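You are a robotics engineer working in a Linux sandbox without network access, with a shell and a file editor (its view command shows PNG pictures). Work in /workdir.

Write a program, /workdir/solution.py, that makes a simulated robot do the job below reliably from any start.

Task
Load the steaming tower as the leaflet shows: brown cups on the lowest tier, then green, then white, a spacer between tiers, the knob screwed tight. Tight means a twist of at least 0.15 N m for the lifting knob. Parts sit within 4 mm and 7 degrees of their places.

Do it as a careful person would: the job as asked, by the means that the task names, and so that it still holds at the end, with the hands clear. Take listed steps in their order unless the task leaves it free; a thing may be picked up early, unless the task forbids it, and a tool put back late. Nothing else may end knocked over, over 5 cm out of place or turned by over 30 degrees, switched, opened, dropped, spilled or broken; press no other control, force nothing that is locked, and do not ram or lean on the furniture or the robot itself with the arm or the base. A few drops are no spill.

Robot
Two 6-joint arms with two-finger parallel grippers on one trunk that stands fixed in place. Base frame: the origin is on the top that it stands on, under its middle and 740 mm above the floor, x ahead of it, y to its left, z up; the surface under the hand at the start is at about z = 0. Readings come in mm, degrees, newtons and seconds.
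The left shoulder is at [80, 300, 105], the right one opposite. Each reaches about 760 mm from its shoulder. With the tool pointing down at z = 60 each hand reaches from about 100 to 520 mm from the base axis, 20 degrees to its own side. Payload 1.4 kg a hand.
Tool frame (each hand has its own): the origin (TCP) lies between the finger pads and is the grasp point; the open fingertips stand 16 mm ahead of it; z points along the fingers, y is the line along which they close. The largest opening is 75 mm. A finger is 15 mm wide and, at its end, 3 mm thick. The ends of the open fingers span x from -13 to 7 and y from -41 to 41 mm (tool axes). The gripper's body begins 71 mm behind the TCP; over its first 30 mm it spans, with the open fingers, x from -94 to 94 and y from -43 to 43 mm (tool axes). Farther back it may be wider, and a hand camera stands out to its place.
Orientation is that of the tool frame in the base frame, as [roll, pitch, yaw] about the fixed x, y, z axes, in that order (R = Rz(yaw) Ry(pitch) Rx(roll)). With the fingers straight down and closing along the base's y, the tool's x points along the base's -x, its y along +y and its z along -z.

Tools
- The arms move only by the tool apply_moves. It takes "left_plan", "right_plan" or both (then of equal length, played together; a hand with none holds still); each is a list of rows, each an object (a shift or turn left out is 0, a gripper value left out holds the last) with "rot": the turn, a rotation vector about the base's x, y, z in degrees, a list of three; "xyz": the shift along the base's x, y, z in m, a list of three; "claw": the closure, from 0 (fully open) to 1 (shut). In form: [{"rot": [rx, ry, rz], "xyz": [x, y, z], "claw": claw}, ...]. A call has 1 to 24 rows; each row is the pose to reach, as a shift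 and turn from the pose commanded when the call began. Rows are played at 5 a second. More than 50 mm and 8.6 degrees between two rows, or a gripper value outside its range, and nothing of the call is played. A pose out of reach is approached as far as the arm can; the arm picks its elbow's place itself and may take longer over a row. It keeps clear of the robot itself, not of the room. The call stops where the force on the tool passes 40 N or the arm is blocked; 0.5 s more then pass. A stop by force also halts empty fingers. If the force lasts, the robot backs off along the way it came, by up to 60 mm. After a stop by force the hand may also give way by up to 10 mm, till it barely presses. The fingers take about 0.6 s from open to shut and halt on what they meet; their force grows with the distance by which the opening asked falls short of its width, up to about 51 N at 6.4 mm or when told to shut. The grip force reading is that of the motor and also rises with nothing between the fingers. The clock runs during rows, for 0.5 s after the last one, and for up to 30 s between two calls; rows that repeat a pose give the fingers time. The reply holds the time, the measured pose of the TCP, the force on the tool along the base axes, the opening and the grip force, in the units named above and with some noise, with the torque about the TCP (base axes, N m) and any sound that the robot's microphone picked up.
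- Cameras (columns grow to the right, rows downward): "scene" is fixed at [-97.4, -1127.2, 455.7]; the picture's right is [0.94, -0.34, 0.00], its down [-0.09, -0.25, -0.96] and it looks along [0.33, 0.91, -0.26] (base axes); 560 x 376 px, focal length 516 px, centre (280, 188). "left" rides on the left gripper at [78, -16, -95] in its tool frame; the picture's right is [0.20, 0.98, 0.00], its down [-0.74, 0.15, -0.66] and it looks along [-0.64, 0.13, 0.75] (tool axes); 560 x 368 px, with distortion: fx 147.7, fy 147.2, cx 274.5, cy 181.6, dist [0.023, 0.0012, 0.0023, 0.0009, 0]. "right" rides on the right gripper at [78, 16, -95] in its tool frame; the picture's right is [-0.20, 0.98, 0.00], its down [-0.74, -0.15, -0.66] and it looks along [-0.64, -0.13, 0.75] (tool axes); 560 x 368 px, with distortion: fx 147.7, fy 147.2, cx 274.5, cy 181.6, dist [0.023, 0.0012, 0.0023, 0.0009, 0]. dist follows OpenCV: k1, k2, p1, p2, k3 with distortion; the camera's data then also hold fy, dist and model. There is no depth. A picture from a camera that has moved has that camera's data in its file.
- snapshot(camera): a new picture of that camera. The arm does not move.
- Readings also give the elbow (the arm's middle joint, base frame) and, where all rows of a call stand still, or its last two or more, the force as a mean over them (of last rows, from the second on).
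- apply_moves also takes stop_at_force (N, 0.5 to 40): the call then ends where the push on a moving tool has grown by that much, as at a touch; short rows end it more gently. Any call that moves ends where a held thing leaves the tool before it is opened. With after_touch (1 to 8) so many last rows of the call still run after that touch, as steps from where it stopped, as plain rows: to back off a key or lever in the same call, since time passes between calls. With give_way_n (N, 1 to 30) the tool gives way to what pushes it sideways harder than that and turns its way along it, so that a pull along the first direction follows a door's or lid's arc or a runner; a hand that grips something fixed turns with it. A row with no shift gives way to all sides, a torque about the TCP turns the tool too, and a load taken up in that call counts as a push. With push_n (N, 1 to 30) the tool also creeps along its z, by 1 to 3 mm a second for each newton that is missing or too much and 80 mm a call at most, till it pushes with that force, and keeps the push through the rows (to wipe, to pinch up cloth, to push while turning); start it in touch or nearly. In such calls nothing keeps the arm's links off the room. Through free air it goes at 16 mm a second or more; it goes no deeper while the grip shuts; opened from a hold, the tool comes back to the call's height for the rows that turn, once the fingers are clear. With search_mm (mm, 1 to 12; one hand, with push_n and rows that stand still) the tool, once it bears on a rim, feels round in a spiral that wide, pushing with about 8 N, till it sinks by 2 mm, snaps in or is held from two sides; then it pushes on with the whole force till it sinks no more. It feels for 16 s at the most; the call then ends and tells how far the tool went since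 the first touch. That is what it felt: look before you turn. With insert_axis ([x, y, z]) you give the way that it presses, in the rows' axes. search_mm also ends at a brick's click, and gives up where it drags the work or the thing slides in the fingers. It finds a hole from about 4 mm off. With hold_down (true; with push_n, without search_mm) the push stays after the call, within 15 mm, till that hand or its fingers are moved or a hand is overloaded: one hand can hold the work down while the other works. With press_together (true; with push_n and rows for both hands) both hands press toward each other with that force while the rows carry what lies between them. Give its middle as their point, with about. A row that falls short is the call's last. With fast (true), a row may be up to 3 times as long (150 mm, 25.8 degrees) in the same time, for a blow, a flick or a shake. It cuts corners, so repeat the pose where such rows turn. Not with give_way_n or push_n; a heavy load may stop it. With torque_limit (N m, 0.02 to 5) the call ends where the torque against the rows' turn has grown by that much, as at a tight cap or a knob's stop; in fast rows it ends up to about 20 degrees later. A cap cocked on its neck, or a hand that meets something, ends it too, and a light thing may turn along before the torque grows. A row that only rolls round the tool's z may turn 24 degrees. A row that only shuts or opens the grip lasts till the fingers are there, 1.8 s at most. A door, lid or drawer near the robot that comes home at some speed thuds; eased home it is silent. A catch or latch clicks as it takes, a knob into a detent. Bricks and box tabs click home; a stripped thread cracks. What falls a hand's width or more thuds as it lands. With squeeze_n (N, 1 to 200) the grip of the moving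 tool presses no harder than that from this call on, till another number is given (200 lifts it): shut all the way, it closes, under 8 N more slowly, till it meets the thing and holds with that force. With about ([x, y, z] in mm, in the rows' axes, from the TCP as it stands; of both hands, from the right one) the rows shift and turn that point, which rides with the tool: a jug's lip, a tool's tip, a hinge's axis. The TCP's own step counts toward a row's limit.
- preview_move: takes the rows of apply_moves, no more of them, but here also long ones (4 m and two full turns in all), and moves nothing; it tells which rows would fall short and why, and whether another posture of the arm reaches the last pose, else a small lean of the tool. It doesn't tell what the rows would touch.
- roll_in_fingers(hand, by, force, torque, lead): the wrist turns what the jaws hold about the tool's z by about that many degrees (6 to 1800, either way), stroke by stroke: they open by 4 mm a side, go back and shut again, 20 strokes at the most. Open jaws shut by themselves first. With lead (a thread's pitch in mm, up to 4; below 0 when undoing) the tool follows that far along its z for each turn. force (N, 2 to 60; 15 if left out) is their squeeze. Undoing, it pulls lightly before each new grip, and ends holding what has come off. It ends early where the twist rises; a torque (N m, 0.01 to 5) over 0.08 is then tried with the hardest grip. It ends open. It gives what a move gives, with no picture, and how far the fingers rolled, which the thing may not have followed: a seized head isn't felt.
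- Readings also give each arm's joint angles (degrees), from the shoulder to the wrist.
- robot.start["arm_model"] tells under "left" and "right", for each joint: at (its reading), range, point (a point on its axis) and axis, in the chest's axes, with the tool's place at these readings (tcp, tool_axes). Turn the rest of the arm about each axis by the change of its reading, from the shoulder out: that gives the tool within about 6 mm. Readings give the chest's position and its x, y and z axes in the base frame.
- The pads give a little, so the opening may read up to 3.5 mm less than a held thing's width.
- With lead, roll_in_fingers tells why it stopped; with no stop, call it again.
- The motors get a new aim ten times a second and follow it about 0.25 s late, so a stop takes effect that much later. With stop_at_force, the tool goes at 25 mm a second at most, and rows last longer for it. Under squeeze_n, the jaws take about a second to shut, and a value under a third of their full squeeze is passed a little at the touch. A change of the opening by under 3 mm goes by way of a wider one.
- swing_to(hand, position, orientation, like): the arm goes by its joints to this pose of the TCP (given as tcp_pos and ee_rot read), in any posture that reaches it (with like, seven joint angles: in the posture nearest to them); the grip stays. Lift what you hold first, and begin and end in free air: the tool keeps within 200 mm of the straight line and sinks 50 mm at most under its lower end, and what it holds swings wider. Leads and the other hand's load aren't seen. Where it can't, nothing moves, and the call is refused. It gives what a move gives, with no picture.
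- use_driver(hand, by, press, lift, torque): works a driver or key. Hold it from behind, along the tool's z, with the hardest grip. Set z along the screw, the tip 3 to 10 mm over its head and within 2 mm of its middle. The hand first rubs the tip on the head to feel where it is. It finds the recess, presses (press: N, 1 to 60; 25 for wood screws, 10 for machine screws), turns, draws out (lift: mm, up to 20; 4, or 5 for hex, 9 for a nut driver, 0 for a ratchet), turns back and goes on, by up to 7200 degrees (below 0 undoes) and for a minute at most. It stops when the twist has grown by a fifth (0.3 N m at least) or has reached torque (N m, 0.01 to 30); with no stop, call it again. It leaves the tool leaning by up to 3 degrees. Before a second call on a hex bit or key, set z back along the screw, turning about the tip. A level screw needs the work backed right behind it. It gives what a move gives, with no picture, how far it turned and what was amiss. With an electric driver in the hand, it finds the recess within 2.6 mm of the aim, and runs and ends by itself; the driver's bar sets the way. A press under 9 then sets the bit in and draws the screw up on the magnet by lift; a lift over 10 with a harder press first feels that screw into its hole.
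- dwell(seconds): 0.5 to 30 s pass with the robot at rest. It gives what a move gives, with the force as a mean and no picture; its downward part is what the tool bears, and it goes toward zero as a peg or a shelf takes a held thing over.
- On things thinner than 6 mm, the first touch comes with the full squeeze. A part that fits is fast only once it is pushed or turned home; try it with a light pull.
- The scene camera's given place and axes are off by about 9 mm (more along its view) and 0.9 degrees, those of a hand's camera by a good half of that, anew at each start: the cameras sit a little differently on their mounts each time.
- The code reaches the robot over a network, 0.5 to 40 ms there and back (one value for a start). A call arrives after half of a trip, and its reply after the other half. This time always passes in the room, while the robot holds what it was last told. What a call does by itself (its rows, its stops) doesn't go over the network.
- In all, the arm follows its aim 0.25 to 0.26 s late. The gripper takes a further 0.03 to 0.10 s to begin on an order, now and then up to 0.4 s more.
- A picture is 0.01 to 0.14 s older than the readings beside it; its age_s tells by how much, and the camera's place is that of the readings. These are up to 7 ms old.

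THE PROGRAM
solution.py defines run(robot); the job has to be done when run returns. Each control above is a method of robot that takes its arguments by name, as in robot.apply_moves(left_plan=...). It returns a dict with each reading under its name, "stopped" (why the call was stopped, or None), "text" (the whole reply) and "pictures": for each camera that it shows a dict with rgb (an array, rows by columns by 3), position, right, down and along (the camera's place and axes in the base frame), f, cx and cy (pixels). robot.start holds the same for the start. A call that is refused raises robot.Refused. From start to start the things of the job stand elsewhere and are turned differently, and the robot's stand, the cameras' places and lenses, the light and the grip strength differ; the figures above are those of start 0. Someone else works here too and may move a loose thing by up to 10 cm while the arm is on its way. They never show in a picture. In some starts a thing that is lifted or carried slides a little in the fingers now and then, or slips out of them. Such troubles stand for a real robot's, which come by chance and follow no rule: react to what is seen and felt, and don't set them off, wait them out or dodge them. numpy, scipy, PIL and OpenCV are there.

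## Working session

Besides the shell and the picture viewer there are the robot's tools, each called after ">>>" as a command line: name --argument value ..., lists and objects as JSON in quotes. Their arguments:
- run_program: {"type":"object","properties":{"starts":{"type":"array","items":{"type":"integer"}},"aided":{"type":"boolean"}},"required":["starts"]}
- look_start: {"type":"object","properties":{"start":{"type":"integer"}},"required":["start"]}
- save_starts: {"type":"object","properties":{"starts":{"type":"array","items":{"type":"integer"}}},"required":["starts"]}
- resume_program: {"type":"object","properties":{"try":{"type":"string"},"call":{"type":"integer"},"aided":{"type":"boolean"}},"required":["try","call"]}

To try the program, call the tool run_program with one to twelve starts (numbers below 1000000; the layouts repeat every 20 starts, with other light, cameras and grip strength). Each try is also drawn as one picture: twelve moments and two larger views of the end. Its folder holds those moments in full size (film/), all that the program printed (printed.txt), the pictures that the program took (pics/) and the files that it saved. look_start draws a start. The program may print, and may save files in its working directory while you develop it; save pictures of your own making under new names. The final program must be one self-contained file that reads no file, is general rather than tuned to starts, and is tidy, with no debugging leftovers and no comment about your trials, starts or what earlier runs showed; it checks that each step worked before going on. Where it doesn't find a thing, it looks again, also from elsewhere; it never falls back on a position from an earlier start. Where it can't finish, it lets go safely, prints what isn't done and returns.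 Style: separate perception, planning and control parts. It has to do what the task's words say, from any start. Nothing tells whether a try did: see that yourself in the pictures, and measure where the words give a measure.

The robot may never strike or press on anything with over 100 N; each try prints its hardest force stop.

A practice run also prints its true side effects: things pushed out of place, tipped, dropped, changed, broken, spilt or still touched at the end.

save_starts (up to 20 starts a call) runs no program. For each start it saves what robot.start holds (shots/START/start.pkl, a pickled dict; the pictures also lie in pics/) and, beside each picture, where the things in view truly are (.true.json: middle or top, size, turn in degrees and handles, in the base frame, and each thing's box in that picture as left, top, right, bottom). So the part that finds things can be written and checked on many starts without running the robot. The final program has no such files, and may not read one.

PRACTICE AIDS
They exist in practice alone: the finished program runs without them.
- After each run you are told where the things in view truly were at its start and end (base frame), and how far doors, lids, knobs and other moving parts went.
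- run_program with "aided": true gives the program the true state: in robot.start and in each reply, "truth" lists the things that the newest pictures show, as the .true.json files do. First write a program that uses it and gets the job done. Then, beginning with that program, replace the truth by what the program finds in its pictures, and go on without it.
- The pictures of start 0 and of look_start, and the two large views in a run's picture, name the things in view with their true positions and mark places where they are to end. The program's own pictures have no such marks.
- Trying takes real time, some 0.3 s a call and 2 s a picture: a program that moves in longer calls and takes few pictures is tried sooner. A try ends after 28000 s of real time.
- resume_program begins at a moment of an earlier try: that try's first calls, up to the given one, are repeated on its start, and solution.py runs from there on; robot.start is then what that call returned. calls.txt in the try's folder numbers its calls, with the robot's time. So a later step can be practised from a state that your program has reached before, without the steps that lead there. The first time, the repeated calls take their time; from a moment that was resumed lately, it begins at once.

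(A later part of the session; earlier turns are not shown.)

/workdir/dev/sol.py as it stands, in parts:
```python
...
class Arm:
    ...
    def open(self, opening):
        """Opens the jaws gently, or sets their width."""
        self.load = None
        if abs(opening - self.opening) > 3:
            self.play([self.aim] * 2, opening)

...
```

>>> run_program --starts '[100,101,102,103,104,105,106,107,108,109,110,111]' --aided true

```text
start 100: the program ran to its end; ended at 742 s after 466 calls; force stops 0; side effects: none; picture: runs/013_start100/film.png
truly, at the start (base frame, mm): tower base middle [234.0, 51.0, 66.0], turned 90.0 degrees; bean cake cup middle [333.0, -291.0, 13.0], turned 136.0 degrees; bean cake cup middle [212.0, -85.0, 13.0], turned -82.0 degrees; bean cake cup middle [499.0, -180.0, 13.0], turned 20.0 degrees; bean cake cup middle [417.0, -182.0, 13.0], turned -121.0 degrees; tier spacer middle [351.0, 104.0, 13.0], turned -79.0 degrees; cup tier middle [428.0, 238.0, 9.0], turned -79.0 degrees; pandan cake cup middle [175.0, -285.0, 13.0], turned 3.0 degrees; pandan cake cup middle [497.0, -88.0, 13.0], turned 9.0 degrees; pandan cake cup middle [335.0, -180.0, 13.0], turned 98.0 degrees; pandan cake cup middle [578.0, -240.0, 13.0], turned 85.0 degrees; tier spacer middle [236.0, 261.0, 13.0], turned -76.0 degrees; cup tier middle [207.0, 411.0, 9.0], turned 1.0 degrees; shrimp cake cup middle [450.0, -306.0, 13.0], turned -63.0 degrees; shrimp cake cup middle [375.0, -14.0, 13.0], turned 58.0 degrees; shrimp cake cup middle [195.0, -178.0, 13.0], turned -4.0 degrees
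truly, at the end (base frame, mm): tower base middle [234.0, 50.0, 66.0], turned 90.0 degrees; bean cake cup middle [283.0, 52.0, 20.0], turned -179.0 degrees; bean cake cup middle [234.0, 0.0, 20.0], turned -74.0 degrees; bean cake cup middle [234.0, 101.0, 20.0], turned 73.0 degrees; bean cake cup middle [450.0, -252.0, 13.0], turned -166.0 degrees; tier spacer middle [351.0, 104.0, 13.0], turned -79.0 degrees; cup tier middle [428.0, 238.0, 9.0], turned -79.0 degrees; pandan cake cup middle [175.0, -285.0, 13.0], turned 3.0 degrees; pandan cake cup middle [497.0, -88.0, 13.0], turned 9.0 degrees; pandan cake cup middle [335.0, -180.0, 13.0], turned 98.0 degrees; pandan cake cup middle [578.0, -240.0, 13.0], turned 85.0 degrees; tier spacer middle [236.0, 261.0, 13.0], turned -76.0 degrees; cup tier middle [207.0, 411.0, 9.0], turned 1.0 degrees; shrimp cake cup middle [450.0, -307.0, 13.0], turned -63.0 degrees; shrimp cake cup middle [375.0, -14.0, 13.0], turned 58.0 degrees; shrimp cake cup middle [195.0, -178.0, 13.0], turned -4.0 degrees
brown cup: stopped in row 7 (right hand): the held thing left the tool; the commanded pose is now the measured one
Not done: brown cup

start 101: the program ran to its end; ended at 724 s after 513 calls; force stops 0; side effects: none; picture: runs/013_start101/film.png
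truly, at the start (base frame, mm): tower base middle [303.0, -155.0, 66.0], turned -91.0 degrees; bean cake cup middle [335.0, -467.0, 13.0], turned 145.0 degrees; bean cake cup middle [173.0, -255.0, 13.0], turned -102.0 degrees; bean cake cup middle [501.0, -377.0, 13.0], turned 2.0 degrees; bean cake cup middle [417.0, -382.0, 13.0], turned -121.0 degrees; tier spacer middle [308.0, -8.0, 13.0], turned -63.0 degrees; cup tier middle [437.0, 49.0, 9.0], turned -80.0 degrees; pandan cake cup middle [201.0, -448.0, 13.0], turned 29.0 degrees; pandan cake cup middle [499.0, -297.0, 13.0], turned -27.0 degrees; pandan cake cup middle [329.0, -382.0, 13.0], turned 94.0 degrees; pandan cake cup middle [515.0, -488.0, 13.0], turned 31.0 degrees; tier spacer middle [220.0, -37.0, 13.0], turned -100.0 degrees; cup tier middle [198.0, 160.0, 9.0], turned -97.0 degrees; shrimp cake cup middle [423.0, -468.0, 13.0], turned -71.0 degrees; shrimp cake cup middle [335.0, -297.0, 13.0], turned 51.0 degrees; shrimp cake cup middle [201.0, -342.0, 13.0], turned -96.0 degrees
truly, at the end (base frame, mm): tower base middle [303.0, -155.0, 66.0], turned -91.0 degrees; bean cake cup middle [304.0, -106.0, 20.0], turned -148.0 degrees; bean cake cup middle [254.0, -153.0, 20.0], turned 25.0 degrees; cup tier middle [303.0, -155.0, 111.0], turned -92.0 degrees; pandan cake cup middle [253.0, -155.0, 63.0], turned 88.0 degrees; pandan cake cup middle [305.0, -106.0, 63.0], turned 146.0 degrees; cup tier middle [304.0, -155.0, 68.0], turned -91.0 degrees; shrimp cake cup middle [354.0, -157.0, 106.0], turned -26.0 degrees; shrimp cake cup middle [253.0, -154.0, 106.0], turned -153.0 degrees; shrimp cake cup middle [303.0, -204.0, 106.0], turned 22.0 degrees; shrimp cake cup middle [306.0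, -106.0, 106.0], turned -57.0 degrees; lifting knob middle [303.0, -155.0, 139.0], turned -143.0 degrees; folded orange t-shirt middle [266.0, 605.0, 31.0], turned -89.0 degrees; folded orange t-shirt middle [258.0, 597.0, 10.0], turned -91.0 degrees; end slat middle [333.0, -580.0, 15.0], turned 0.0 degrees; long slat middle [351.0, -634.0, 17.0], turned 1.0 degrees
brown cup: the brown cup is not where it was
tier: the tier is not between the fingers
tier: the tier is not between the fingers
white cup: the tower is not in view

start 102: the program ran to its end; ended at 945 s after 549 calls; force stops 0; side effects: none; picture: runs/013_start102/film.png
truly, at the start (base frame, mm): tower base middle [212.0, -154.0, 66.0], turned 93.0 degrees; bean cake cup middle [335.0, -467.0, 13.0], turned 145.0 degrees; bean cake cup middle [353.0, -199.0, 13.0], turned -99.0 degrees; bean cake cup middle [499.0, -380.0, 13.0], turned 20.0 degrees; bean cake cup middle [417.0, -382.0, 13.0], turned -121.0 degrees; tier spacer middle [254.0, -41.0, 13.0], turned -91.0 degrees; cup tier middle [401.0, -35.0, 9.0], turned -92.0 degrees; pandan cake cup middle [147.0, -453.0, 13.0], turned -25.0 degrees; pandan cake cup middle [499.0, -297.0, 13.0], turned -27.0 degrees; pandan cake cup middle [337.0, -387.0, 13.0], turned 95.0 degrees; pandan cake cup middle [512.0, -508.0, 13.0], turned 87.0 degrees; tier spacer middle [180.0, 33.0, 13.0], turned -82.0 degrees; cup tier middle [423.0, 208.0, 9.0], turned 31.0 degrees; shrimp cake cup middle [428.0, -493.0, 13.0], turned -56.0 degrees; shrimp cake cup middle [252.0, -291.0, 13.0], turned 31.0 degrees; shrimp cake cup middle [159.0, -365.0, 13.0], turned -72.0 degrees
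truly, at the end (base frame, mm): tower base middle [207.0, -154.0, 66.0], turned 6.0 degrees; bean cake cup middle [257.0, -148.0, 20.0], turned 136.0 degrees; bean cake cup middle [202.0, -103.0, 20.0], turned 160.0 degrees; cup tier middle [207.0, -154.0, 67.0], turned -173.0 degrees; pandan cake cup middle [213.0, -202.0, 63.0], turned 3.0 degrees; pandan cake cup middle [201.0, -103.0, 63.0], turned 57.0 degrees; pandan cake cup middle [256.0, -146.0, 63.0], turned -42.0 degrees; tier spacer middle [207.0, -153.0, 89.0], turned 165.0 degrees; cup tier middle [207.0, -153.0, 110.0], turned -84.0 degrees; shrimp cake cup middle [156.0, -157.0, 106.0], turned -72.0 degrees; shrimp cake cup middle [256.0, -147.0, 106.0], turned 7.0 degrees; shrimp cake cup middle [212.0, -202.0, 106.0], turned -59.0 degrees; shrimp cake cup middle [202.0, -102.0, 106.0], turned 151.0 degrees; lifting knob middle [207.0, -154.0, 133.0], turned 172.0 degrees; end slat middle [333.0, -580.0, 15.0], turned 0.0 degrees; long slat middle [351.0, -634.0, 17.0], turned 1.0 degrees
white cup: the white cup is not where it was

start 103: the program ran to its end; ended at 731 s after 460 calls; force stops 0; side effects: none; picture: runs/013_start103/film.png
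truly, at the start (base frame, mm): tower base middle [322.0, -53.0, 66.0], turned -89.0 degrees; bean cake cup middle [335.0, -367.0, 13.0], turned 145.0 degrees; bean cake cup middle [190.0, -188.0, 13.0], turned -107.0 degrees; bean cake cup middle [499.0, -280.0, 13.0], turned 20.0 degrees; bean cake cup middle [417.0, -282.0, 13.0], turned -121.0 degrees; tier spacer middle [216.0, 72.0, 13.0], turned -56.0 degrees; cup tier middle [408.0, 151.0, 9.0], turned -73.0 degrees; pandan cake cup middle [149.0, -346.0, 13.0], turned -9.0 degrees; pandan cake cup middle [499.0, -197.0, 13.0], turned -27.0 degrees; pandan cake cup middle [335.0, -280.0, 13.0], turned 98.0 degrees; pandan cake cup middle [532.0, -390.0, 13.0], turned 44.0 degrees; cup tier middle [293.0, 367.0, 9.0], turned 2.0 degrees; shrimp cake cup middle [424.0, -400.0, 13.0], turned -98.0 degrees; shrimp cake cup middle [335.0, -197.0, 13.0], turned 51.0 degrees; shrimp cake cup middle [245.0, -304.0, 13.0], turned -44.0 degrees; shrimp cake cup middle [417.0, -195.0, 13.0], turned -168.0 degrees
truly, at the end (base frame, mm): tower base middle [322.0, -53.0, 66.0], turned -89.0 degrees; bean cake cup middle [323.0, -103.0, 20.0], turned 141.0 degrees; bean cake cup middle [151.0, -108.0, 13.0], turned 149.0 degrees; bean cake cup middle [322.0, -3.0, 20.0], turned 156.0 degrees; bean cake cup middle [371.0, -53.0, 20.0], turned -90.0 degrees; tier spacer middle [216.0, 72.0, 13.0], turned -56.0 degrees; cup tier middle [408.0, 151.0, 9.0], turned -73.0 degrees; pandan cake cup middle [149.0, -346.0, 13.0], turned -9.0 degrees; pandan cake cup middle [499.0, -197.0, 13.0], turned -27.0 degrees; pandan cake cup middle [335.0, -280.0, 13.0], turned 98.0 degrees; pandan cake cup middle [532.0, -390.0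, 13.0], turned 44.0 degrees; tier spacer middle [258.0, 148.0, 13.0], turned -55.0 degrees; cup tier middle [293.0, 367.0, 9.0], turned 2.0 degrees; shrimp cake cup middle [424.0, -400.0, 13.0], turned -98.0 degrees; shrimp cake cup middle [335.0, -197.0, 13.0], turned 51.0 degrees; shrimp cake cup middle [245.0, -304.0, 13.0], turned -44.0 degrees
brown cup: stopped in row 9 (right hand): the held thing left the tool; the commanded pose is now the measured one
Not done: brown cup

start 104: the program ran to its end; ended at 505 s after 349 calls; force stops 0; side effects: none; picture: runs/013_start104/film.png
truly, at the start (base frame, mm): tower base middle [331.0, -53.0, 66.0], turned -93.0 degrees; bean cake cup middle [335.0, -367.0, 13.0], turned 145.0 degrees; bean cake cup middle [143.0, -109.0, 13.0], turned -54.0 degrees; bean cake cup middle [508.0, -284.0, 13.0], turned 7.0 degrees; bean cake cup middle [423.0, -283.0, 13.0], turned -113.0 degrees; tier spacer middle [206.0, 73.0, 13.0], turned -64.0 degrees; cup tier middle [380.0, 152.0, 9.0], turned -101.0 degrees; pandan cake cup middle [166.0, -354.0, 13.0], turned -8.0 degrees; pandan cake cup middle [499.0, -197.0, 13.0], turned -27.0 degrees; pandan cake cup middle [338.0, -280.0, 13.0], turned 99.0 degrees; pandan cake cup middle [588.0, -354.0, 13.0], turned 84.0 degrees; tier spacer middle [138.0, 98.0, 13.0], turned -103.0 degrees; cup tier middle [299.0, 384.0, 9.0], turned -139.0 degrees; shrimp cake cup middle [484.0, -383.0, 13.0], turned -89.0 degrees; shrimp cake cup middle [296.0, -194.0, 13.0], turned 60.0 degrees; shrimp cake cup middle [201.0, -200.0, 13.0], turned -66.0 degrees
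truly, at the end (base frame, mm): tower base middle [331.0, -53.0, 66.0], turned -93.0 degrees; bean cake cup middle [328.0, -104.0, 20.0], turned 120.0 degrees; bean cake cup middle [381.0, -55.0, 20.0], turned -80.0 degrees; bean cake cup middle [280.0, -51.0, 20.0], turned 12.0 degrees; bean cake cup middle [334.0, -2.0, 20.0], turned -70.0 degrees; cup tier middle [330.0, -53.0, 68.0], turned -93.0 degrees; pandan cake cup middle [166.0, -354.0, 13.0], turned -8.0 degrees; pandan cake cup middle [499.0, -197.0, 13.0], turned -27.0 degrees; pandan cake cup middle [338.0, -280.0, 13.0], turned 99.0 degrees; pandan cake cup middle [588.0, -354.0, 13.0], turned 84.0 degrees; tier spacer middle [138.0, 98.0, 13.0], turned -103.0 degrees; cup tier middle [299.0, 381.0, 9.0], turned -48.0 degrees; shrimp cake cup middle [484.0, -383.0, 13.0], turned -89.0 degrees; shrimp cake cup middle [296.0, -194.0, 13.0], turned 60.0 degrees; shrimp cake cup middle [201.0, -200.0, 13.0], turned -66.0 degrees; shrimp cake cup middle [399.0, -199.0, 13.0], turned -168.0 degrees
tier: a pose was out of reach
tier: the tower is not in view
tier: the tier does not reach its seat
tier: the tower is not in view
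tier: the tower is not in view
tier: the tier has left the fingers
Not done: tier

start 105: the program ran to its end; ended at 1023 s after 606 calls; force stops 0; side effects: none; picture: runs/013_start105/film.png
truly, at the start (base frame, mm): tower base middle [329.0, 152.0, 66.0], turned -87.0 degrees; bean cake cup middle [335.0, -204.0, 13.0], turned 153.0 degrees; bean cake cup middle [142.0, 51.0, 13.0], turned -118.0 degrees; bean cake cup middle [514.0, -86.0, 13.0], turned 166.0 degrees; bean cake cup middle [417.0, -82.0, 13.0], turned -121.0 degrees; tier spacer middle [185.0, 269.0, 13.0], turned -127.0 degrees; cup tier middle [438.0, 350.0, 9.0], turned -78.0 degrees; pandan cake cup middle [135.0, -175.0, 13.0], turned 15.0 degrees; pandan cake cup middle [499.0, 3.0, 13.0], turned -27.0 degrees; pandan cake cup middle [336.0, -84.0, 13.0], turned 96.0 degrees; pandan cake cup middle [502.0, -195.0, 13.0], turned 66.0 degrees; tier spacer middle [297.0, 292.0, 13.0], turned -99.0 degrees; cup tier middle [206.0, 516.0, 9.0], turned -107.0 degrees; shrimp cake cup middle [417.0, -165.0, 13.0], turned -74.0 degrees; shrimp cake cup middle [336.0, 5.0, 13.0], turned -21.0 degrees; shrimp cake cup middle [132.0, -68.0, 13.0], turned -69.0 degrees
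truly, at the end (base frame, mm): tower base middle [326.0, 154.0, 66.0], turned -107.0 degrees; bean cake cup middle [312.0, 107.0, 20.0], turned 54.0 degrees; bean cake cup middle [278.0, 170.0, 20.0], turned -174.0 degrees; cup tier middle [326.0, 155.0, 110.0], turned -105.0 degrees; pandan cake cup middle [279.0, 169.0, 63.0], turned -40.0 degrees; pandan cake cup middle [311.0, 107.0, 63.0], turned 77.0 degrees; cup tier middle [325.0, 154.0, 67.0], turned 163.0 degrees; shrimp cake cup middle [313.0, 108.0, 106.0], turned -136.0 degrees; shrimp cake cup middle [373.0, 142.0, 106.0], turned -29.0 degrees; shrimp cake cup middle [277.0, 166.0, 106.0], turned -46.0 degrees; shrimp cake cup middle [338.0, 203.0, 106.0], turned -85.0 degrees; lifting knob middle [326.0, 154.0, 133.0], turned -68.0 degrees; long slat middle [343.0, -430.0, 17.0], turned -1.0 degrees; long slat middle [347.0, -382.0, 17.0], turned 0.0 degrees; mould board middle [333.0, -600.0, 13.0], turned -90.0 degrees; long slat middle [351.0, -334.0, 17.0], turned 1.0 degrees
spacer: the spacer is not between the fingers
white cup: the seat is out of reach with this grasp

start 106: the program ran to its end; ended at 1025 s after 593 calls; force stops 0; side effects: none; picture: runs/013_start106/film.png
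truly, at the start (base frame, mm): tower base middle [183.0, 142.0, 66.0], turned 88.0 degrees; bean cake cup middle [335.0, -167.0, 13.0], turned 145.0 degrees; bean cake cup middle [219.0, 11.0, 13.0], turned -83.0 degrees; bean cake cup middle [499.0, -80.0, 13.0], turned 20.0 degrees; bean cake cup middle [417.0, -82.0, 13.0], turned -121.0 degrees; tier spacer middle [248.0, 270.0, 13.0], turned 74.0 degrees; cup tier middle [394.0, 301.0, 9.0], turned -70.0 degrees; pandan cake cup middle [194.0, -168.0, 13.0], turned -9.0 degrees; pandan cake cup middle [499.0, 3.0, 13.0], turned -27.0 degrees; pandan cake cup middle [335.0, -79.0, 13.0], turned 99.0 degrees; pandan cake cup middle [540.0, -202.0, 13.0], turned -168.0 degrees; tier spacer middle [203.0, 256.0, 13.0], turned -115.0 degrees; cup tier middle [211.0, 519.0, 9.0], turned -123.0 degrees; shrimp cake cup middle [430.0, -201.0, 13.0], turned -58.0 degrees; shrimp cake cup middle [369.0, 85.0, 13.0], turned 74.0 degrees; shrimp cake cup middle [215.0, -71.0, 13.0], turned -23.0 degrees
truly, at the end (base frame, mm): tower base middle [183.0, 142.0, 66.0], turned 88.0 degrees; bean cake cup middle [182.0, 93.0, 20.0], turned 91.0 degrees; bean cake cup middle [133.0, 145.0, 20.0], turned 95.0 degrees; cup tier middle [183.0, 142.0, 67.0], turned -87.0 degrees; pandan cake cup middle [184.0, 93.0, 63.0], turned -74.0 degrees; pandan cake cup middle [132.0, 139.0, 63.0], turned -98.0 degrees; cup tier middle [183.0, 142.0, 110.0], turned 92.0 degrees; shrimp cake cup middle [185.0, 92.0, 106.0], turned -115.0 degrees; shrimp cake cup middle [231.0, 144.0, 106.0], turned 78.0 degrees; shrimp cake cup middle [133.0, 139.0, 106.0], turned -4.0 degrees; shrimp cake cup middle [180.0, 193.0, 106.0], turned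 70.0 degrees; lifting knob middle [183.0, 142.0, 133.0], turned -159.0 degrees; long slat middle [343.0, -430.0, 17.0], turned -1.0 degrees; long slat middle [347.0, -382.0, 17.0], turned 0.0 degrees; mould board middle [333.0, -600.0, 13.0], turned -90.0 degrees; long slat middle [351.0, -334.0, 17.0], turned 1.0 degrees
green cup: no clear way was found
white cup: the white cup is not between the fingers

start 107: the program ran to its end; ended at 964 s after 603 calls; force stops 0; side effects: none; picture: runs/013_start107/film.png
truly, at the start (base frame, mm): tower base middle [351.0, -160.0, 66.0], turned -89.0 degrees; bean cake cup middle [335.0, -467.0, 13.0], turned 145.0 degrees; bean cake cup middle [202.0, -238.0, 13.0], turned -98.0 degrees; bean cake cup middle [499.0, -380.0, 13.0], turned 20.0 degrees; bean cake cup middle [417.0, -382.0, 13.0], turned -121.0 degrees; tier spacer middle [186.0, -71.0, 13.0], turned -68.0 degrees; cup tier middle [433.0, 49.0, 9.0], turned -82.0 degrees; pandan cake cup middle [246.0, -500.0, 13.0], turned -29.0 degrees; pandan cake cup middle [499.0, -297.0, 13.0], turned -27.0 degrees; pandan cake cup middle [337.0, -378.0, 13.0], turned 89.0 degrees; pandan cake cup middle [595.0, -425.0, 13.0], turned 50.0 degrees; tier spacer middle [225.0, -17.0, 13.0], turned -99.0 degrees; cup tier middle [267.0, 172.0, 9.0], turned -141.0 degrees; shrimp cake cup middle [508.0, -461.0, 13.0], turned -86.0 degrees; shrimp cake cup middle [335.0, -297.0, 13.0], turned 51.0 degrees; shrimp cake cup middle [202.0, -320.0, 13.0], turned -38.0 degrees
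truly, at the end (base frame, mm): tower base middle [350.0, -159.0, 66.0], turned -88.0 degrees; bean cake cup middle [349.0, -109.0, 20.0], turned -146.0 degrees; bean cake cup middle [300.0, -160.0, 20.0], turned 59.0 degrees; cup tier middle [349.0, -159.0, 67.0], turned -88.0 degrees; pandan cake cup middle [347.0, -110.0, 63.0], turned 62.0 degrees; pandan cake cup middle [300.0, -161.0, 63.0], turned 149.0 degrees; cup tier middle [350.0, -159.0, 110.0], turned -179.0 degrees; shrimp cake cup middle [348.0, -109.0, 106.0], turned 78.0 degrees; shrimp cake cup middle [351.0, -209.0, 106.0], turned 97.0 degrees; shrimp cake cup middle [299.0, -160.0, 106.0], turned 23.0 degrees; shrimp cake cup middle [399.0, -157.0, 106.0], turned -175.0 degrees; lifting knob middle [350.0, -159.0, 133.0], turned 99.0 degrees; folded orange t-shirt middle [266.0, 605.0, 31.0], turned -89.0 degrees; folded orange t-shirt middle [258.0, 597.0, 10.0], turned -91.0 degrees; end slat middle [333.0, -580.0, 15.0], turned 0.0 degrees; long slat middle [351.0, -634.0, 17.0], turned 1.0 degrees
brown cup: the seat is out of reach with this grasp
green cup: the green cup is not where it was
green cup: the green cup is not between the fingers

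start 108: the program ran to its end; ended at 633 s after 401 calls; force stops 0; side effects: none; picture: runs/013_start108/film.png
truly, at the start (base frame, mm): tower base middle [284.0, 146.0, 66.0], turned -90.0 degrees; bean cake cup middle [334.0, -173.0, 13.0], turned 146.0 degrees; bean cake cup middle [201.0, 11.0, 13.0], turned -97.0 degrees; bean cake cup middle [525.0, -90.0, 13.0], turned 7.0 degrees; bean cake cup middle [417.0, -82.0, 13.0], turned -121.0 degrees; tier spacer middle [288.0, 316.0, 13.0], turned -100.0 degrees; cup tier middle [443.0, 342.0, 9.0], turned -85.0 degrees; pandan cake cup middle [235.0, -167.0, 13.0], turned -1.0 degrees; pandan cake cup middle [500.0, -7.0, 13.0], turned -12.0 degrees; pandan cake cup middle [335.0, -80.0, 13.0], turned 98.0 degrees; pandan cake cup middle [566.0, -195.0, 13.0], turned 150.0 degrees; tier spacer middle [154.0, 206.0, 13.0], turned 165.0 degrees; cup tier middle [193.0, 510.0, 9.0], turned -79.0 degrees; shrimp cake cup middle [459.0, -164.0, 13.0], turned -100.0 degrees; shrimp cake cup middle [335.0, 3.0, 13.0], turned 51.0 degrees; shrimp cake cup middle [218.0, -81.0, 13.0], turned -48.0 degrees
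truly, at the end (base frame, mm): tower base middle [284.0, 146.0, 66.0], turned -90.0 degrees; bean cake cup middle [285.0, 97.0, 20.0], turned 71.0 degrees; bean cake cup middle [284.0, 196.0, 20.0], turned -7.0 degrees; bean cake cup middle [235.0, 145.0, 20.0], turned 97.0 degrees; cup tier middle [284.0, 146.0, 68.0], turned -88.0 degrees; pandan cake cup middle [282.0, 196.0, 62.0], turned -126.0 degrees; pandan cake cup middle [138.0, -4.0, 13.0], turned -80.0 degrees; pandan cake cup middle [335.0, 147.0, 62.0], turned 10.0 degrees; pandan cake cup middle [571.0, -194.0, 13.0], turned 23.0 degrees; tier spacer middle [154.0, 206.0, 13.0], turned 165.0 degrees; cup tier middle [193.0, 510.0, 9.0], turned -79.0 degrees; shrimp cake cup middle [459.0, -164.0, 13.0], turned -100.0 degrees; shrimp cake cup middle [335.0, 3.0, 13.0], turned 51.0 degrees; shrimp cake cup middle [218.0, -81.0, 13.0], turned -48.0 degrees; shrimp cake cup middle [423.0, 20.0, 13.0], turned -174.0 degrees; lifting knob middle [467.0, 190.0, 14.0], turned -85.0 degrees
green cup: the green cup does not reach its seat
green cup: the seat is out of reach with this grasp
green cup: the seat is out of reach with this grasp
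green cup: the seat is out of reach with this grasp
green cup: the seat is out of reach with this grasp
green cup: the green cup is not between the fingers
Not done: green cup

start 109: the program ran to its end; ended at 978 s after 562 calls; force stops 0; side effects: none; picture: runs/013_start109/film.png
truly, at the start (base frame, mm): tower base middle [300.0, 138.0, 66.0], turned -89.0 degrees; bean cake cup middle [334.0, -186.0, 13.0], turned 117.0 degrees; bean cake cup middle [253.0, 5.0, 13.0], turned -90.0 degrees; bean cake cup middle [519.0, -84.0, 13.0], turned 2.0 degrees; bean cake cup middle [417.0, -82.0, 13.0], turned -121.0 degrees; tier spacer middle [159.0, 218.0, 13.0], turned -95.0 degrees; cup tier middle [430.0, 341.0, 9.0], turned -80.0 degrees; pandan cake cup middle [236.0, -194.0, 13.0], turned 23.0 degrees; pandan cake cup middle [443.0, 86.0, 13.0], turned 4.0 degrees; pandan cake cup middle [338.0, -98.0, 13.0], turned 93.0 degrees; pandan cake cup middle [555.0, -175.0, 13.0], turned 54.0 degrees; tier spacer middle [215.0, 293.0, 13.0], turned -62.0 degrees; cup tier middle [200.0, 475.0, 9.0], turned -139.0 degrees; shrimp cake cup middle [438.0, -198.0, 13.0], turned -81.0 degrees; shrimp cake cup middle [335.0, 3.0, 13.0], turned 51.0 degrees; shrimp cake cup middle [236.0, -73.0, 13.0], turned -173.0 degrees
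truly, at the end (base frame, mm): tower base middle [295.0, 139.0, 66.0], turned 154.0 degrees; bean cake cup middle [250.0, 160.0, 20.0], turned -81.0 degrees; bean cake cup middle [273.0, 93.0, 20.0], turned -123.0 degrees; cup tier middle [295.0, 140.0, 67.0], turned 155.0 degrees; pandan cake cup middle [250.0, 161.0, 63.0], turned 178.0 degrees; pandan cake cup middle [342.0, 118.0, 63.0], turned -149.0 degrees; pandan cake cup middle [274.0, 94.0, 63.0], turned -113.0 degrees; cup tier middle [296.0, 140.0, 110.0], turned 64.0 degrees; shrimp cake cup middle [252.0, 161.0, 106.0], turned -99.0 degrees; shrimp cake cup middle [275.0, 95.0, 106.0], turned -65.0 degrees; shrimp cake cup middle [341.0, 118.0, 106.0], turned 109.0 degrees; shrimp cake cup middle [318.0, 186.0, 106.0], turned -127.0 degrees; lifting knob middle [295.0, 139.0, 133.0], turned 180.0 degrees; long slat middle [343.0, -430.0, 17.0], turned -1.0 degrees; long slat middle [347.0, -382.0, 17.0], turned 0.0 degrees; mould board middle [333.0, -600.0, 13.0], turned -90.0 degrees

start 110: the program ran to its end; ended at 771 s after 517 calls; force stops 0; side effects: none; picture: runs/013_start110/film.png
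truly, at the start (base frame, mm): tower base middle [247.0, -51.0, 66.0], turned -1.0 degrees; bean cake cup middle [334.0, -385.0, 13.0], turned 129.0 degrees; bean cake cup middle [220.0, -183.0, 13.0], turned -90.0 degrees; bean cake cup middle [538.0, -294.0, 13.0], turned 25.0 degrees; bean cake cup middle [446.0, -282.0, 13.0], turned -113.0 degrees; tier spacer middle [378.0, -57.0, 13.0], turned -107.0 degrees; cup tier middle [438.0, 150.0, 9.0], turned -78.0 degrees; pandan cake cup middle [230.0, -397.0, 13.0], turned -21.0 degrees; pandan cake cup middle [499.0, -197.0, 13.0], turned -27.0 degrees; pandan cake cup middle [351.0, -283.0, 13.0], turned 92.0 degrees; pandan cake cup middle [539.0, -412.0, 13.0], turned -157.0 degrees; tier spacer middle [232.0, 121.0, 13.0], turned -104.0 degrees; cup tier middle [234.0, 308.0, 9.0], turned -112.0 degrees; shrimp cake cup middle [429.0, -393.0, 13.0], turned -84.0 degrees; shrimp cake cup middle [300.0, -192.0, 13.0], turned 53.0 degrees; shrimp cake cup middle [179.0, -302.0, 13.0], turned -50.0 degrees
truly, at the end (base frame, mm): tower base middle [247.0, -51.0, 66.0], turned -1.0 degrees; bean cake cup middle [247.0, -1.0, 20.0], turned -156.0 degrees; bean cake cup middle [197.0, -50.0, 20.0], turned -9.0 degrees; cup tier middle [247.0, -51.0, 68.0], turned 179.0 degrees; pandan cake cup middle [245.0, -100.0, 63.0], turned 75.0 degrees; pandan cake cup middle [248.0, -1.0, 63.0], turned 143.0 degrees; pandan cake cup middle [197.0, -49.0, 63.0], turned -8.0 degrees; cup tier middle [247.0, -51.0, 111.0], turned -91.0 degrees; shrimp cake cup middle [247.0, -3.0, 106.0], turned -18.0 degrees; shrimp cake cup middle [246.0, -100.0, 106.0], turned 157.0 degrees; shrimp cake cup middle [297.0, -53.0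, 106.0], turned -120.0 degrees; shrimp cake cup middle [197.0, -50.0, 106.0], turned -129.0 degrees; lifting knob middle [247.0, -51.0, 138.0], turned 14.0 degrees; end slat middle [333.0, -480.0, 15.0], turned 0.0 degrees; long slat middle [351.0, -534.0, 17.0], turned 1.0 degrees; long slat middle [347.0, -582.0, 17.0], turned 0.0 degrees
white cup: stopped in row 10 (right hand): the held thing left the tool; the commanded pose is now the measured one
white cup: the white cup is not between the fingers

start 111: the program ran to its end; ended at 857 s after 564 calls; force stops 0; side effects: none; picture: runs/013_start111/film.png
truly, at the start (base frame, mm): tower base middle [300.0, 5.0, 66.0], turned -91.0 degrees; bean cake cup middle [334.0, -324.0, 13.0], turned 149.0 degrees; bean cake cup middle [166.0, -79.0, 13.0], turned -57.0 degrees; bean cake cup middle [506.0, -238.0, 13.0], turned 8.0 degrees; bean cake cup middle [417.0, -232.0, 13.0], turned -121.0 degrees; tier spacer middle [135.0, 13.0, 13.0], turned -59.0 degrees; cup tier middle [438.0, 200.0, 9.0], turned -78.0 degrees; pandan cake cup middle [225.0, -353.0, 13.0], turned -10.0 degrees; pandan cake cup middle [499.0, -147.0, 13.0], turned -27.0 degrees; pandan cake cup middle [335.0, -230.0, 13.0], turned 98.0 degrees; pandan cake cup middle [504.0, -333.0, 13.0], turned 73.0 degrees; tier spacer middle [247.0, 173.0, 13.0], turned 6.0 degrees; cup tier middle [234.0, 338.0, 9.0], turned -98.0 degrees; shrimp cake cup middle [417.0, -315.0, 13.0], turned -74.0 degrees; shrimp cake cup middle [302.0, -152.0, 13.0], turned 80.0 degrees; shrimp cake cup middle [169.0, -247.0, 13.0], turned -20.0 degrees
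truly, at the end (base frame, mm): tower base middle [300.0, 4.0, 66.0], turned -91.0 degrees; cup tier middle [300.0, 4.0, 68.0], turned -90.0 degrees; pandan cake cup middle [299.0, -45.0, 63.0], turned 80.0 degrees; cup tier middle [300.0, 4.0, 111.0], turned -89.0 degrees; shrimp cake cup middle [301.0, -45.0, 106.0], turned -30.0 degrees; shrimp cake cup middle [298.0, 53.0, 106.0], turned 44.0 degrees; shrimp cake cup middle [249.0, 2.0, 106.0], turned 49.0 degrees; shrimp cake cup middle [349.0, 5.0, 106.0], turned -17.0 degrees; lifting knob middle [300.0, 4.0, 136.0], turned 110.0 degrees; end slat middle [333.0, -430.0, 15.0], turned 0.0 degrees; long slat middle [351.0, -484.0, 17.0], turned 1.0 degrees; long slat middle [347.0, -532.0, 17.0], turned 0.0 degrees; long slat middle [343.0, -580.0, 17.0], turned -1.0 degrees; folded orange t-shirt middle [266.0, 755.0, 31.0], turned -89.0 degrees; folded orange t-shirt middle [258.0, 747.0, 10.0], turned -91.0 degrees; mould board middle [333.0, -750.0, 13.0], turned -90.0 degrees
white cup: the white cup does not reach its seat
```

```bash
cd /workdir/runs; for s in 101 102 107 109 110; do echo == $s; awk '/PLAN knob/{f=1} f' 013_start$s/log.txt | grep -E "PLAN|wind|STOP|SOUND|FEEL|HITCH" | (head -1; tail -7) | cut -c1-230; done; grep -h "PLAN knob" 013*/log.txt
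```

```text
== 101
[483 685] PLAN knob right cost 7 [ 441.7 -163.8] tilt 0 seat [  0.    0.  127.7] spot None
== 102
[435 644] PLAN knob right cost 4 [ 426.2 -189.5] tilt 0 seat [  0.    0.  127.7] spot None
== 107
[482 662] PLAN knob right cost 11 [ 474.3 -196.1] tilt -5 seat [  0.    0.  127.7] spot None
== 109
[450 682] PLAN knob left cost 5 [491.1 209.3] tilt 0 seat [  0.    0.  127.7] spot None
== 110
[464 680] PLAN knob left cost 5 [401.3  -5.3] tilt 15 seat [  0.    0.  127.7] spot None
[483 685] PLAN knob right cost 7 [ 441.7 -163.8] tilt 0 seat [  0.    0.  127.7] spot None
[435 644] PLAN knob right cost 4 [ 426.2 -189.5] tilt 0 seat [  0.    0.  127.7] spot None
[483 704] PLAN knob left cost 7 [495.3 186.4] tilt 0 seat [  0.    0.  127.7] spot None
[471 711] PLAN knob left cost 6 [469.   98.4] tilt 15 seat [  0.    0.  127.7] spot None
[482 662] PLAN knob right cost 11 [ 474.3 -196.1] tilt -5 seat [  0.    0.  127.7] spot None
[450 682] PLAN knob left cost 5 [491.1 209.3] tilt 0 seat [  0.    0.  127.7] spot None
[464 680] PLAN knob left cost 5 [401.3  -5.3] tilt 15 seat [  0.    0.  127.7] spot None
[478 681] PLAN knob left cost 7 [481.3  67.5] tilt 20 seat [  0.    0.  127.7] spot None
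```

```bash
cd /workdir/runs; grep -h PLACED 013*/log.txt | grep cup | python -c "
import sys,re,ast
out={}
for l in sys.stdin:
    k=l.split('PLACED ')[1].split(' [')[0]; T=ast.literal_eval('['+l.split(k+' [')[1])
    T=[t for t in T if t[0][:4]=={'b':'bean','g':'pand','w':'shri'}[k[0]]]
    out.setdefault(k,[]).append(T[0][5] if T else -1)
for k in out: print(k,sorted(out[k]))
"; grep -h "hold" 013*/log.txt | python -c "
import sys,re,numpy as np
D=np.array([[float(x) for x in re.findall(r'-?\d+\.\d*',l.split(' d ')[1])] for l in sys.stdin]); print(len(D),np.percentile(abs(D[:,:6]),[50,90,99,100],axis=0))"; for s in 013*; do echo $s; grep -E "hold|PLAN" $s/log.txt | python -c "
import sys,re,numpy as np
for l in sys.stdin:
    if 'PLAN' in l: k=l.split('PLAN')[1][:10]; continue
    d=np.array([float(x) for x in re.findall(r'-?\d+\.\d*',l.split(' d ')[1])])
    if abs(d[:3]).max()>1.6 or abs(d[3:6]).max()>3.5: print(k,l.rstrip())
"; done
```

```text
762 [[0.1   0.1   0.1   0.1   0.2   0.   ]
 [0.8   0.4   0.8   1.2   1.4   0.1  ]
 [2.339 1.2   3.    5.6   6.739 1.2  ]
 [3.4   2.1   4.    7.7   9.1   2.3  ]]
013_start100
 brown cup [99 163]   hold [-1.2 -0.   6.7] d [1.9 0.2 1.2] [-0.3 -1.1  0. ] w 50.6
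013_start101
 white cup [361 518]   hold [-1.7  0.6  8.6] d [-2.3  0.6  4. ] [ 1.8 -6.3 -0. ] w 51.0
 white cup [364 526]   hold [-3.2  0.4 11. ] d [-1.5 -0.3  2.4] [ 0.5 -2.6 -0. ] w 51.0
 white cup [389 558]   hold [-0.9  1.2  7.9] d [-1.6  1.2  3. ] [-2.  -6.2 -0. ] w 50.7
 white cup [392 565]   hold [0.3 0.9 9.9] d [ 1.3 -0.2  2. ] [ 5.4 -5.4  0.8] w 50.7
 white cup [394 567]   hold [-0.8  2.3 10. ] d [-1.1  1.3  0.1] [4.4 3.8 1.2] w 50.7
 white cup [396 569]   hold [-2.9  0.2 11.5] d [-2.1 -2.1  1.5] [-5.6 -0.2 -0.9] w 50.7
 white cup [403 580]   hold [-2.6  0.7 10.3] d [ 0.2  0.6 -0.9] [-4.5 -0.9 -0.6] w 50.7
 white cup [430 613]   hold [-4.2 -0.3  6.6] d [-1.8 -0.3  1. ] [ 1.7 -4.4 -0.1] w 51.1
 white cup [444 630]   hold [-0.8  1.   8.7] d [-2.1  1.   3.3] [-2.2 -7.  -0.1] w 50.8
 white cup [447 637]   hold [-1.4  0.2 10.6] d [-0.6 -0.8  1.9] [ 3.  -0.1  0.4] w 50.8
 white cup [449 639]   hold [-2.6  0.2 12.3] d [-1.2 -0.   1.7] [ 0.8 -1.8  0.1] w 50.8
013_start102
 green cup [281 419]   hold [ 2.5 -0.1  2.4] d [ 2.4 -0.6 -1.6] [-4.5 -0.1 -0.3] w 51.1
 white cup [430 640]   hold [-1.6  0.   8. ] d [-0.4  0.   2.3] [0.5 3.6 0.1] w 50.9
013_start103
013_start104
 tier left [316 464]   hold [-3.7 -0.4 18.4] d [-0.  -0.4  0.6] [-1.8  3.8 -0.8] w 23.0
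 tier left [320 469]   hold [-3.8 -0.2 18.2] d [-0.1  0.   0. ] [ 1.7 -4.8  0.5] w 23.0
013_start105
 spacer le [178 290]   hold [-1.   0.1  3.5] d [-1.7  0.1 -0.6] [-0. -0. -0.] w 21.0
 green cup [310 491]   hold [ 2.6 -1.9  3.8] d [ 1.6 -1.7 -0.2] [-7.4 -2.9 -1.9] w 51.0
 white cup [375 570]   hold [-0.   0.5  4.8] d [1.1 0.5 0.3] [5.5 0.1 0.1] w 50.9
 white cup [401 600]   hold [ 0.8 -0.2  2.7] d [ 0.9 -0.1 -1.9] [ 2.4  1.8 -0. ] w 50.6
 white cup [420 623]   hold [-2.5  0.4  5.8] d [0.1 0.4 0.1] [ 5.   0.5 -0.1] w 50.6
 white cup [427 631]   hold [-3.7  0.1  7.5] d [-0.8  0.9  1.9] [-4.4 -0.5  0.1] w 50.6
 white cup [449 664]   hold [-1.9  0.5  3.3] d [-0.1  0.5 -2. ] [ 1.5 -0.2  0. ] w 51.0
 white cup [455 670]   hold [-1.9  1.2  3. ] d [-0.3  0.6  0.1] [-5.6 -1.8 -0.1] w 51.0
 white cup [470 690]   hold [0.9 0.6 6.8] d [1.9 0.6 1.4] [ 5.4 -7.2  0.9] w 51.0
 white cup [472 694]   hold [0.3 0.5 7.9] d [-0.5 -0.1  1.1] [ 2.4 -4.1  0.3] w 51.0
 white cup [475 697]   hold [-3.  -0.2  8.9] d [-3.4 -0.8  1. ] [-1.9  7.1  0.3] w 51.0
013_start106
 green cup [299 478]   hold [0.  0.2 9.9] d [0.3 0.5 2.8] [ 0.4 -0.   0.1] w 50.3
 spacer le [327 514]   hold [ 1.2 -0.   3.3] d [ 1.9 -0.  -0.2] [ 0. -0. -0.] w 20.8
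 white cup [378 585]   hold [-0.6  1.3  6.5] d [0.1 1.3 0. ] [-4.2  1.2  0. ] w 50.7
 white cup [397 608]   hold [-0.2 -0.8  5.7] d [ 1.7 -0.8  1.1] [-2.2 -6.3  0.3] w 50.8
 white cup [401 614]   hold [-0.9  0.3  5.8] d [-0.7  1.1  0.1] [-4.8 -1.4 -0.2] w 50.8
 white cup [404 617]   hold [-1.5 -0.6  5.7] d [-0.6 -1.  -0. ] [ 4.7 -2.9  0.6] w 50.8
 white cup [438 670]   hold [-2.   0.8  7.3] d [-1.   0.8  1.7] [-6.9 -1.  -0.5] w 50.8
 white cup [445 677]   hold [-2.5 -0.3  8.9] d [-0.7 -0.6  1.7] [ 5.4 -0.9  0.2] w 50.8
013_start107
 green cup [308 446]   hold [-1.6 -0.1  2.6] d [ 1.9 -0.1 -2.2] [-0.   0.5  0. ] w 50.9
 spacer ri [356 508]   hold [0.8 0.5 3.8] d [ 1.7  0.5 -0.2] [ 0.  0. -0.] w 21.0
 white cup [455 624]   hold [ 0.  -0.1  6.7] d [0.8 0.1 0.3] [0.1 3.7 0.2] w 50.9
013_start108
 green cup [241 371]   hold [3.1 0.3 3.4] d [ 2.5  0.1 -0.7] [ 3.1 -4.2  0.7] w 50.9
 green cup [244 374]   hold [ 1.1 -0.2  3.5] d [-2.1 -0.6  0.1] [-4.3  5.5 -0.9] w 50.9
 green cup [246 376]   hold [ 3.  -1.2  3.6] d [ 1.9 -1.   0.1] [-2.5 -5.7 -0.3] w 50.9
 green cup [248 378]   hold [3.2 0.7 3.4] d [ 0.2  1.9 -0.2] [ 7.7 -0.1  2.3] w 50.9
 green cup [254 396]   hold [ 1.2 -0.1  3.3] d [-2.  -0.8 -0.2] [-4.6  6.3 -0.9] w 50.9
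 green cup [299 472]   hold [ 4.6 -0.7 -1.1] d [ 2.6 -0.6 -0.8] [-4.6 -4.3 -1.2] w 50.9
 green cup [317 496]   hold [ 0.6 -1.1  3.4] d [ 1.  -1.1 -1.7] [-5.9 -1.2 -1.6] w 51.3
 green cup [320 499]   hold [-1.2  0.   3.6] d [-1.9  1.1  0.2] [5.6 2.5 1.4] w 51.3
013_start109
 white cup [361 550]   hold [0.1 0.1 1.9] d [ 0.5  0.1 -1.9] [-1.9 -1.  -0. ] w 50.9
 white cup [433 655]   hold [ 2.1 -1.2  6.2] d [ 2.6 -1.2 -0.3] [-2.4 -9.1 -0.3] w 50.9
 white cup [443 674]   hold [-1.1  0.2  7. ] d [-3.2  1.3  0.8] [2.3 7.3 0.4] w 50.9
013_start110
 brown cup [70 118]   hold [-0.5  0.1  7.3] d [1.1 0.1 1.8] [ 0.  -1.1  0. ] w 51.0
 tier left [196 307]   hold [ 0.5 -0.2 23.6] d [ 1.  -0.1  3.5] [0.6 0.3 1.7] w 23.0
 spacer ri [324 492]   hold [ 0.5 -0.1  3.7] d [ 2.1 -0.3 -0.6] [-0. -0.  0.] w 20.2
 tier left [340 519]   hold [ 0.3 -0.1 23.1] d [0.3 0.1 1.8] [-0.   0.1 -1.5] w 23.0
 white cup [361 548]   hold [-3.3  0.7  5.5] d [-0.7  0.7  0.9] [-4.4 -1.  -0. ] w 50.7
 white cup [363 551]   hold [-3.2  0.3  4.8] d [ 0.1 -0.3 -0.7] [ 5.5 -0.3  0.2] w 50.7
 white cup [384 581]   hold [-5.7  0.1  8.7] d [-3.3  0.1  3.7] [ 2.9  3.1 -0.3] w 50.9
 white cup [386 583]   hold [-7.7  0.2 11.7] d [-2.  0.  3.] [-1.5 -1.5  0.1] w 50.9
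 white cup [406 608]   hold [-0.   1.1  7. ] d [2.2 1.1 1.2] [-4.3 -7.2  0.2] w 51.1
 white cup [428 635]   hold [-0.4  0.5  7.1] d [-1.8  0.5  3.1] [ 1.  -6.7 -0. ] w 51.1
 white cup [430 640]   hold [-1.3  0.5  6.8] d [-0.9 -0.  -0.4] [ 0.5 -4.6 -0. ] w 51.1
 white cup [452 664]   hold [-0.7  0.6  7.5] d [-1.2  0.6  2.5] [ 0.9 -5.3  0. ] w 50.6
 white cup [455 672]   hold [-1.8  0.4  9.2] d [-1.  -0.2  1.7] [ 0.4 -1.1  0. ] w 50.6
013_start111
 white cup [362 533]   hold [-1.4  0.6  9.9] d [-1.5  0.6  3.7] [ 0.6 -6.8 -0.1] w 51.1
 white cup [369 542]   hold [-1.9  0.8  8.7] d [-0.6  0.2 -1.2] [-4.4 -4.5 -0.6] w 51.1
 white cup [373 545]   hold [-3.   1.1 11. ] d [-1.   0.4  2.4] [-6.1 -2.8 -1.2] w 51.1
 white cup [376 551]   hold [-2.6  0.6  9.4] d [ 0.4 -0.5 -1.7] [7.1 0.7 1.8] w 51.1
 white cup [394 576]   hold [-5.1  0.2  6.3] d [-2.4  0.2  2.7] [ 0.3  4.9 -0. ] w 51.0
 white cup [396 578]   hold [-6.4  0.3  8.2] d [-1.2  0.1  1.9] [-1.3 -0.3  0.1] w 51.0
 white cup [435 625]   hold [0.2 0.6 9.1] d [-1.8  0.6  3.4] [ 0.8 -6.8 -0. ] w 51.1
 white cup [438 634]   hold [-1.3  0.6 11.5] d [-1.5  0.   2.5] [ 1.2 -2.2  0.1] w 51.1
 white cup [473 677]   hold [0.9 1.6 4.7] d [ 1.5  1.7 -0.1] [ 4.9 -1.4  0. ] w 51.0Traceback (most recent call last):
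  File "<string>", line 6, in <module>
    T=[t for t in T if t[0][:4]=={'b':'bean','g':'pand','w':'shri'}[k[0]]]
                                 ~~~~~~~~~~~~~~~~~~~~~~~~~~~~~~~~~~^^^^^^
KeyError: 't'
```

```bash
cd /workdir/runs; for s in 101 102 107 109 110 111; do echo == $s $(grep -c wind 013_start$s/log.txt); awk '/PLAN knob/{f=1} f' 013_start$s/log.txt | grep -E "wind|STOP|SOUND|FEEL|HITCH" | tail -5 | sed 's/the commanded pose is now the measured one.*//' | cut -c1-200; done
```

```text
== 101 2
[502 709] STOPPED stopped in row 3 (right hand): the torque grew by the amount asked; 
[503 710]   wind True of 25 did 2 z 151.4 F [ 0.5 -0.5  0.6] T 0.07 lag6 1.2 [('tower ', -3.2, -4.4, 66.0, -91.0, 0)]
[508 717] STOPPED stopped in row 4 (right hand): the torque grew by the amount asked; 
[509 718]   wind True of 35 did 1 z 152.5 F [ 0.2  0.1 -0.2] T 0.0 lag6 0.0 [('tower ', -2.9, -3.5, 66.0, -91.0, 0)]
== 102 14
[523 880]   wind False of 220 did 219 z 146.8 F [0.8 0.9 3.9] T 0.06 lag6 1.1 [('tower ', 1.4, 2.6, 66.0, 96.0, 0)]
[530 903]   wind False of 220 did 216 z 147.7 F [1.5 0.5 5.6] T 0.41 lag6 3.6 [('tower ', 5.6, 3.0, 66.0, 96.0, 0)]
[536 917] STOPPED stopped in row 3 (right hand): the torque grew by the amount asked; 
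[537 918]   wind True of 220 did 2 z 148.0 F [-0.2  0.   0.1] T 0.08 lag6 0.5 [('tower ', 0.3, 2.4, 66.0, 37.0, 0)]
[544 934]   wind False of 35 did 32 z 148.3 F [-1.5 -2.3  1.9] T 0.42 lag6 3.0 [('tower ', 0.5, 4.6, 66.0, 33.0, 0)]
== 107 15
[586 935]   wind False of 35 did 34 z 147.1 F [-0.1 -1.5  0.5] T 0.03 lag6 1.3 [('tower ', 2.4, 4.6, 66.0, -89.0, 0)]
[592 949] STOPPED stopped in row 12 (right hand): the torque grew by the amount asked; 
[593 950]   wind True of 220 did 171 z 147.0 F [1.3 0.4 0.6] T 0.01 lag6 0.4 [('tower ', 6.5, 3.1, 66.0, -89.0, 0)]
[598 957] STOPPED stopped in row 5 (right hand): the torque grew by the amount asked; 
[599 957]   wind True of 35 did 1 z 146.9 F [0.5 0.7 0.5] T -0.03 lag6 -0.0 [('tower ', 4.9, 3.8, 66.0, -87.0, 0)]
== 109 13
[535 921]   wind False of 220 did 219 z 146.4 F [ 1.3 -0.5  4. ] T 0.11 lag6 1.0 [('tower ', -1.2, -1.4, 66.0, -89.0, 0)]
[542 942]   wind False of 220 did 217 z 146.8 F [ 1.3 -1.8  4.5] T 0.42 lag6 3.3 [('tower ', 2.5, -4.3, 66.0, -89.0, 0)]
[549 956] STOPPED stopped in row 3 (left hand): the torque grew by the amount asked; 
[550 957]   wind True of 220 did 3 z 147.4 F [-1.2  0.2 -0.8] T 0.03 lag6 0.0 [('tower ', -0.8, -0.6, 66.0, -178.0, 0)]
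[558 972]   wind False of 35 did 31 z 148.1 F [-1.7 -0.1  1.8] T 0.42 lag6 3.2 [('tower ', -1.5, 0.5, 66.0, 179.0, 0)]
== 110 4
[498 742]   wind False of 150 did 150 z 150.8 F [-2.1  2.4  0.2] T 0.09 lag6 0.9 [('tower ', -3.4, -2.4, 66.0, -1.0, 0)]
[505 754] STOPPED stopped in row 3 (left hand): the torque grew by the amount asked; 
[506 755]   wind True of 155 did 3 z 150.6 F [ 0.  -1.2 -0.7] T 0.06 lag6 1.1 [('tower ', 0.3, -0.4, 66.0, -1.0, 0)]
[512 762] STOPPED stopped in row 4 (left hand): the torque grew by the amount asked; 
[513 763]   wind True of 35 did 2 z 149.2 F [ 0.1 -1.   0.3] T 0.05 lag6 0.0 [('tower ', 0.6, -0.2, 66.0, -1.0, 0)]
== 111 9
[546 826]   wind False of 155 did 155 z 149.1 F [-2.2  2.6  0.4] T 0.03 lag6 0.9 [('tower ', -2.5, -2.7, 66.0, -91.0, 0)]
[552 837] STOPPED stopped in row 4 (left hand): the torque grew by the amount asked; 
[553 838]   wind True of 160 did 3 z 148.6 F [ 0.3 -1.8 -1. ] T 0.08 lag6 0.8 [('tower ', 1.7, 0.9, 66.0, -91.0, 0)]
[559 849] STOPPED stopped in row 5 (left hand): the torque grew by the amount asked; 
[560 850]   wind True of 35 did 20 z 147.6 F [-0.2  0.2  0.6] T -0.02 lag6 0.2 [('tower ', 2.1, -0.7, 66.0, -91.0, 0)]
```

```bash
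cd /workdir/dev; cat > tilts.py <<'E'
import sys,re,ast,glob
out={}
for f in sorted(glob.glob('/workdir/runs/%s*/log.txt'%sys.argv[1])):
  for l in open(f):
    if 'PLACED' not in l: continue
    k=l.split('PLACED ')[1].split(' [')[0]; T=ast.literal_eval('['+l.split(k+' [')[1])
    T=[t for t in T if t[0][:4]=={'b':'bean','g':'pand','w':'shri','t':'cup ','s':'tier','k':'lift'}[k[0]]]
    out.setdefault(k,[]).append(max(T,key=lambda t:t[3])[5] if T else -1)
for k in out: print(k,' '.join(map(str,sorted(out[k]))))
E
python tilts.py 013
```

```text
brown cup 0 0 0 0 0 0 0 0 0 0 0 0 0 0 0 0 0 0 0 0 0 0 0 0 0 0 0 0 0 0 0 0 0 0 0 0 0 0 0 0 0 0 0 0 0 0
spacer 0 0 0 0 0 0 0 0 0 0 0 0 0 0 0 0 0 0
tier 0 0 0 0 0 0 0 0 0 0 0 0 0 0 0 0 0
green cup 0 0 0 0 0 0 0 0 0 0 0 0 0 0 0 0 0 0 0 0 0 1 1 1 2 2 2 2 2 2 3 3 3 4
white cup -1 -1 -1 -1 -1 -1 0 0 0 0 0 0 0 0 0 0 0 0 0 0 0 0 2 2 3 3 4 4 4 5 5 5
knob -1 -1 -1 -1 -1 -1 -1 0
```

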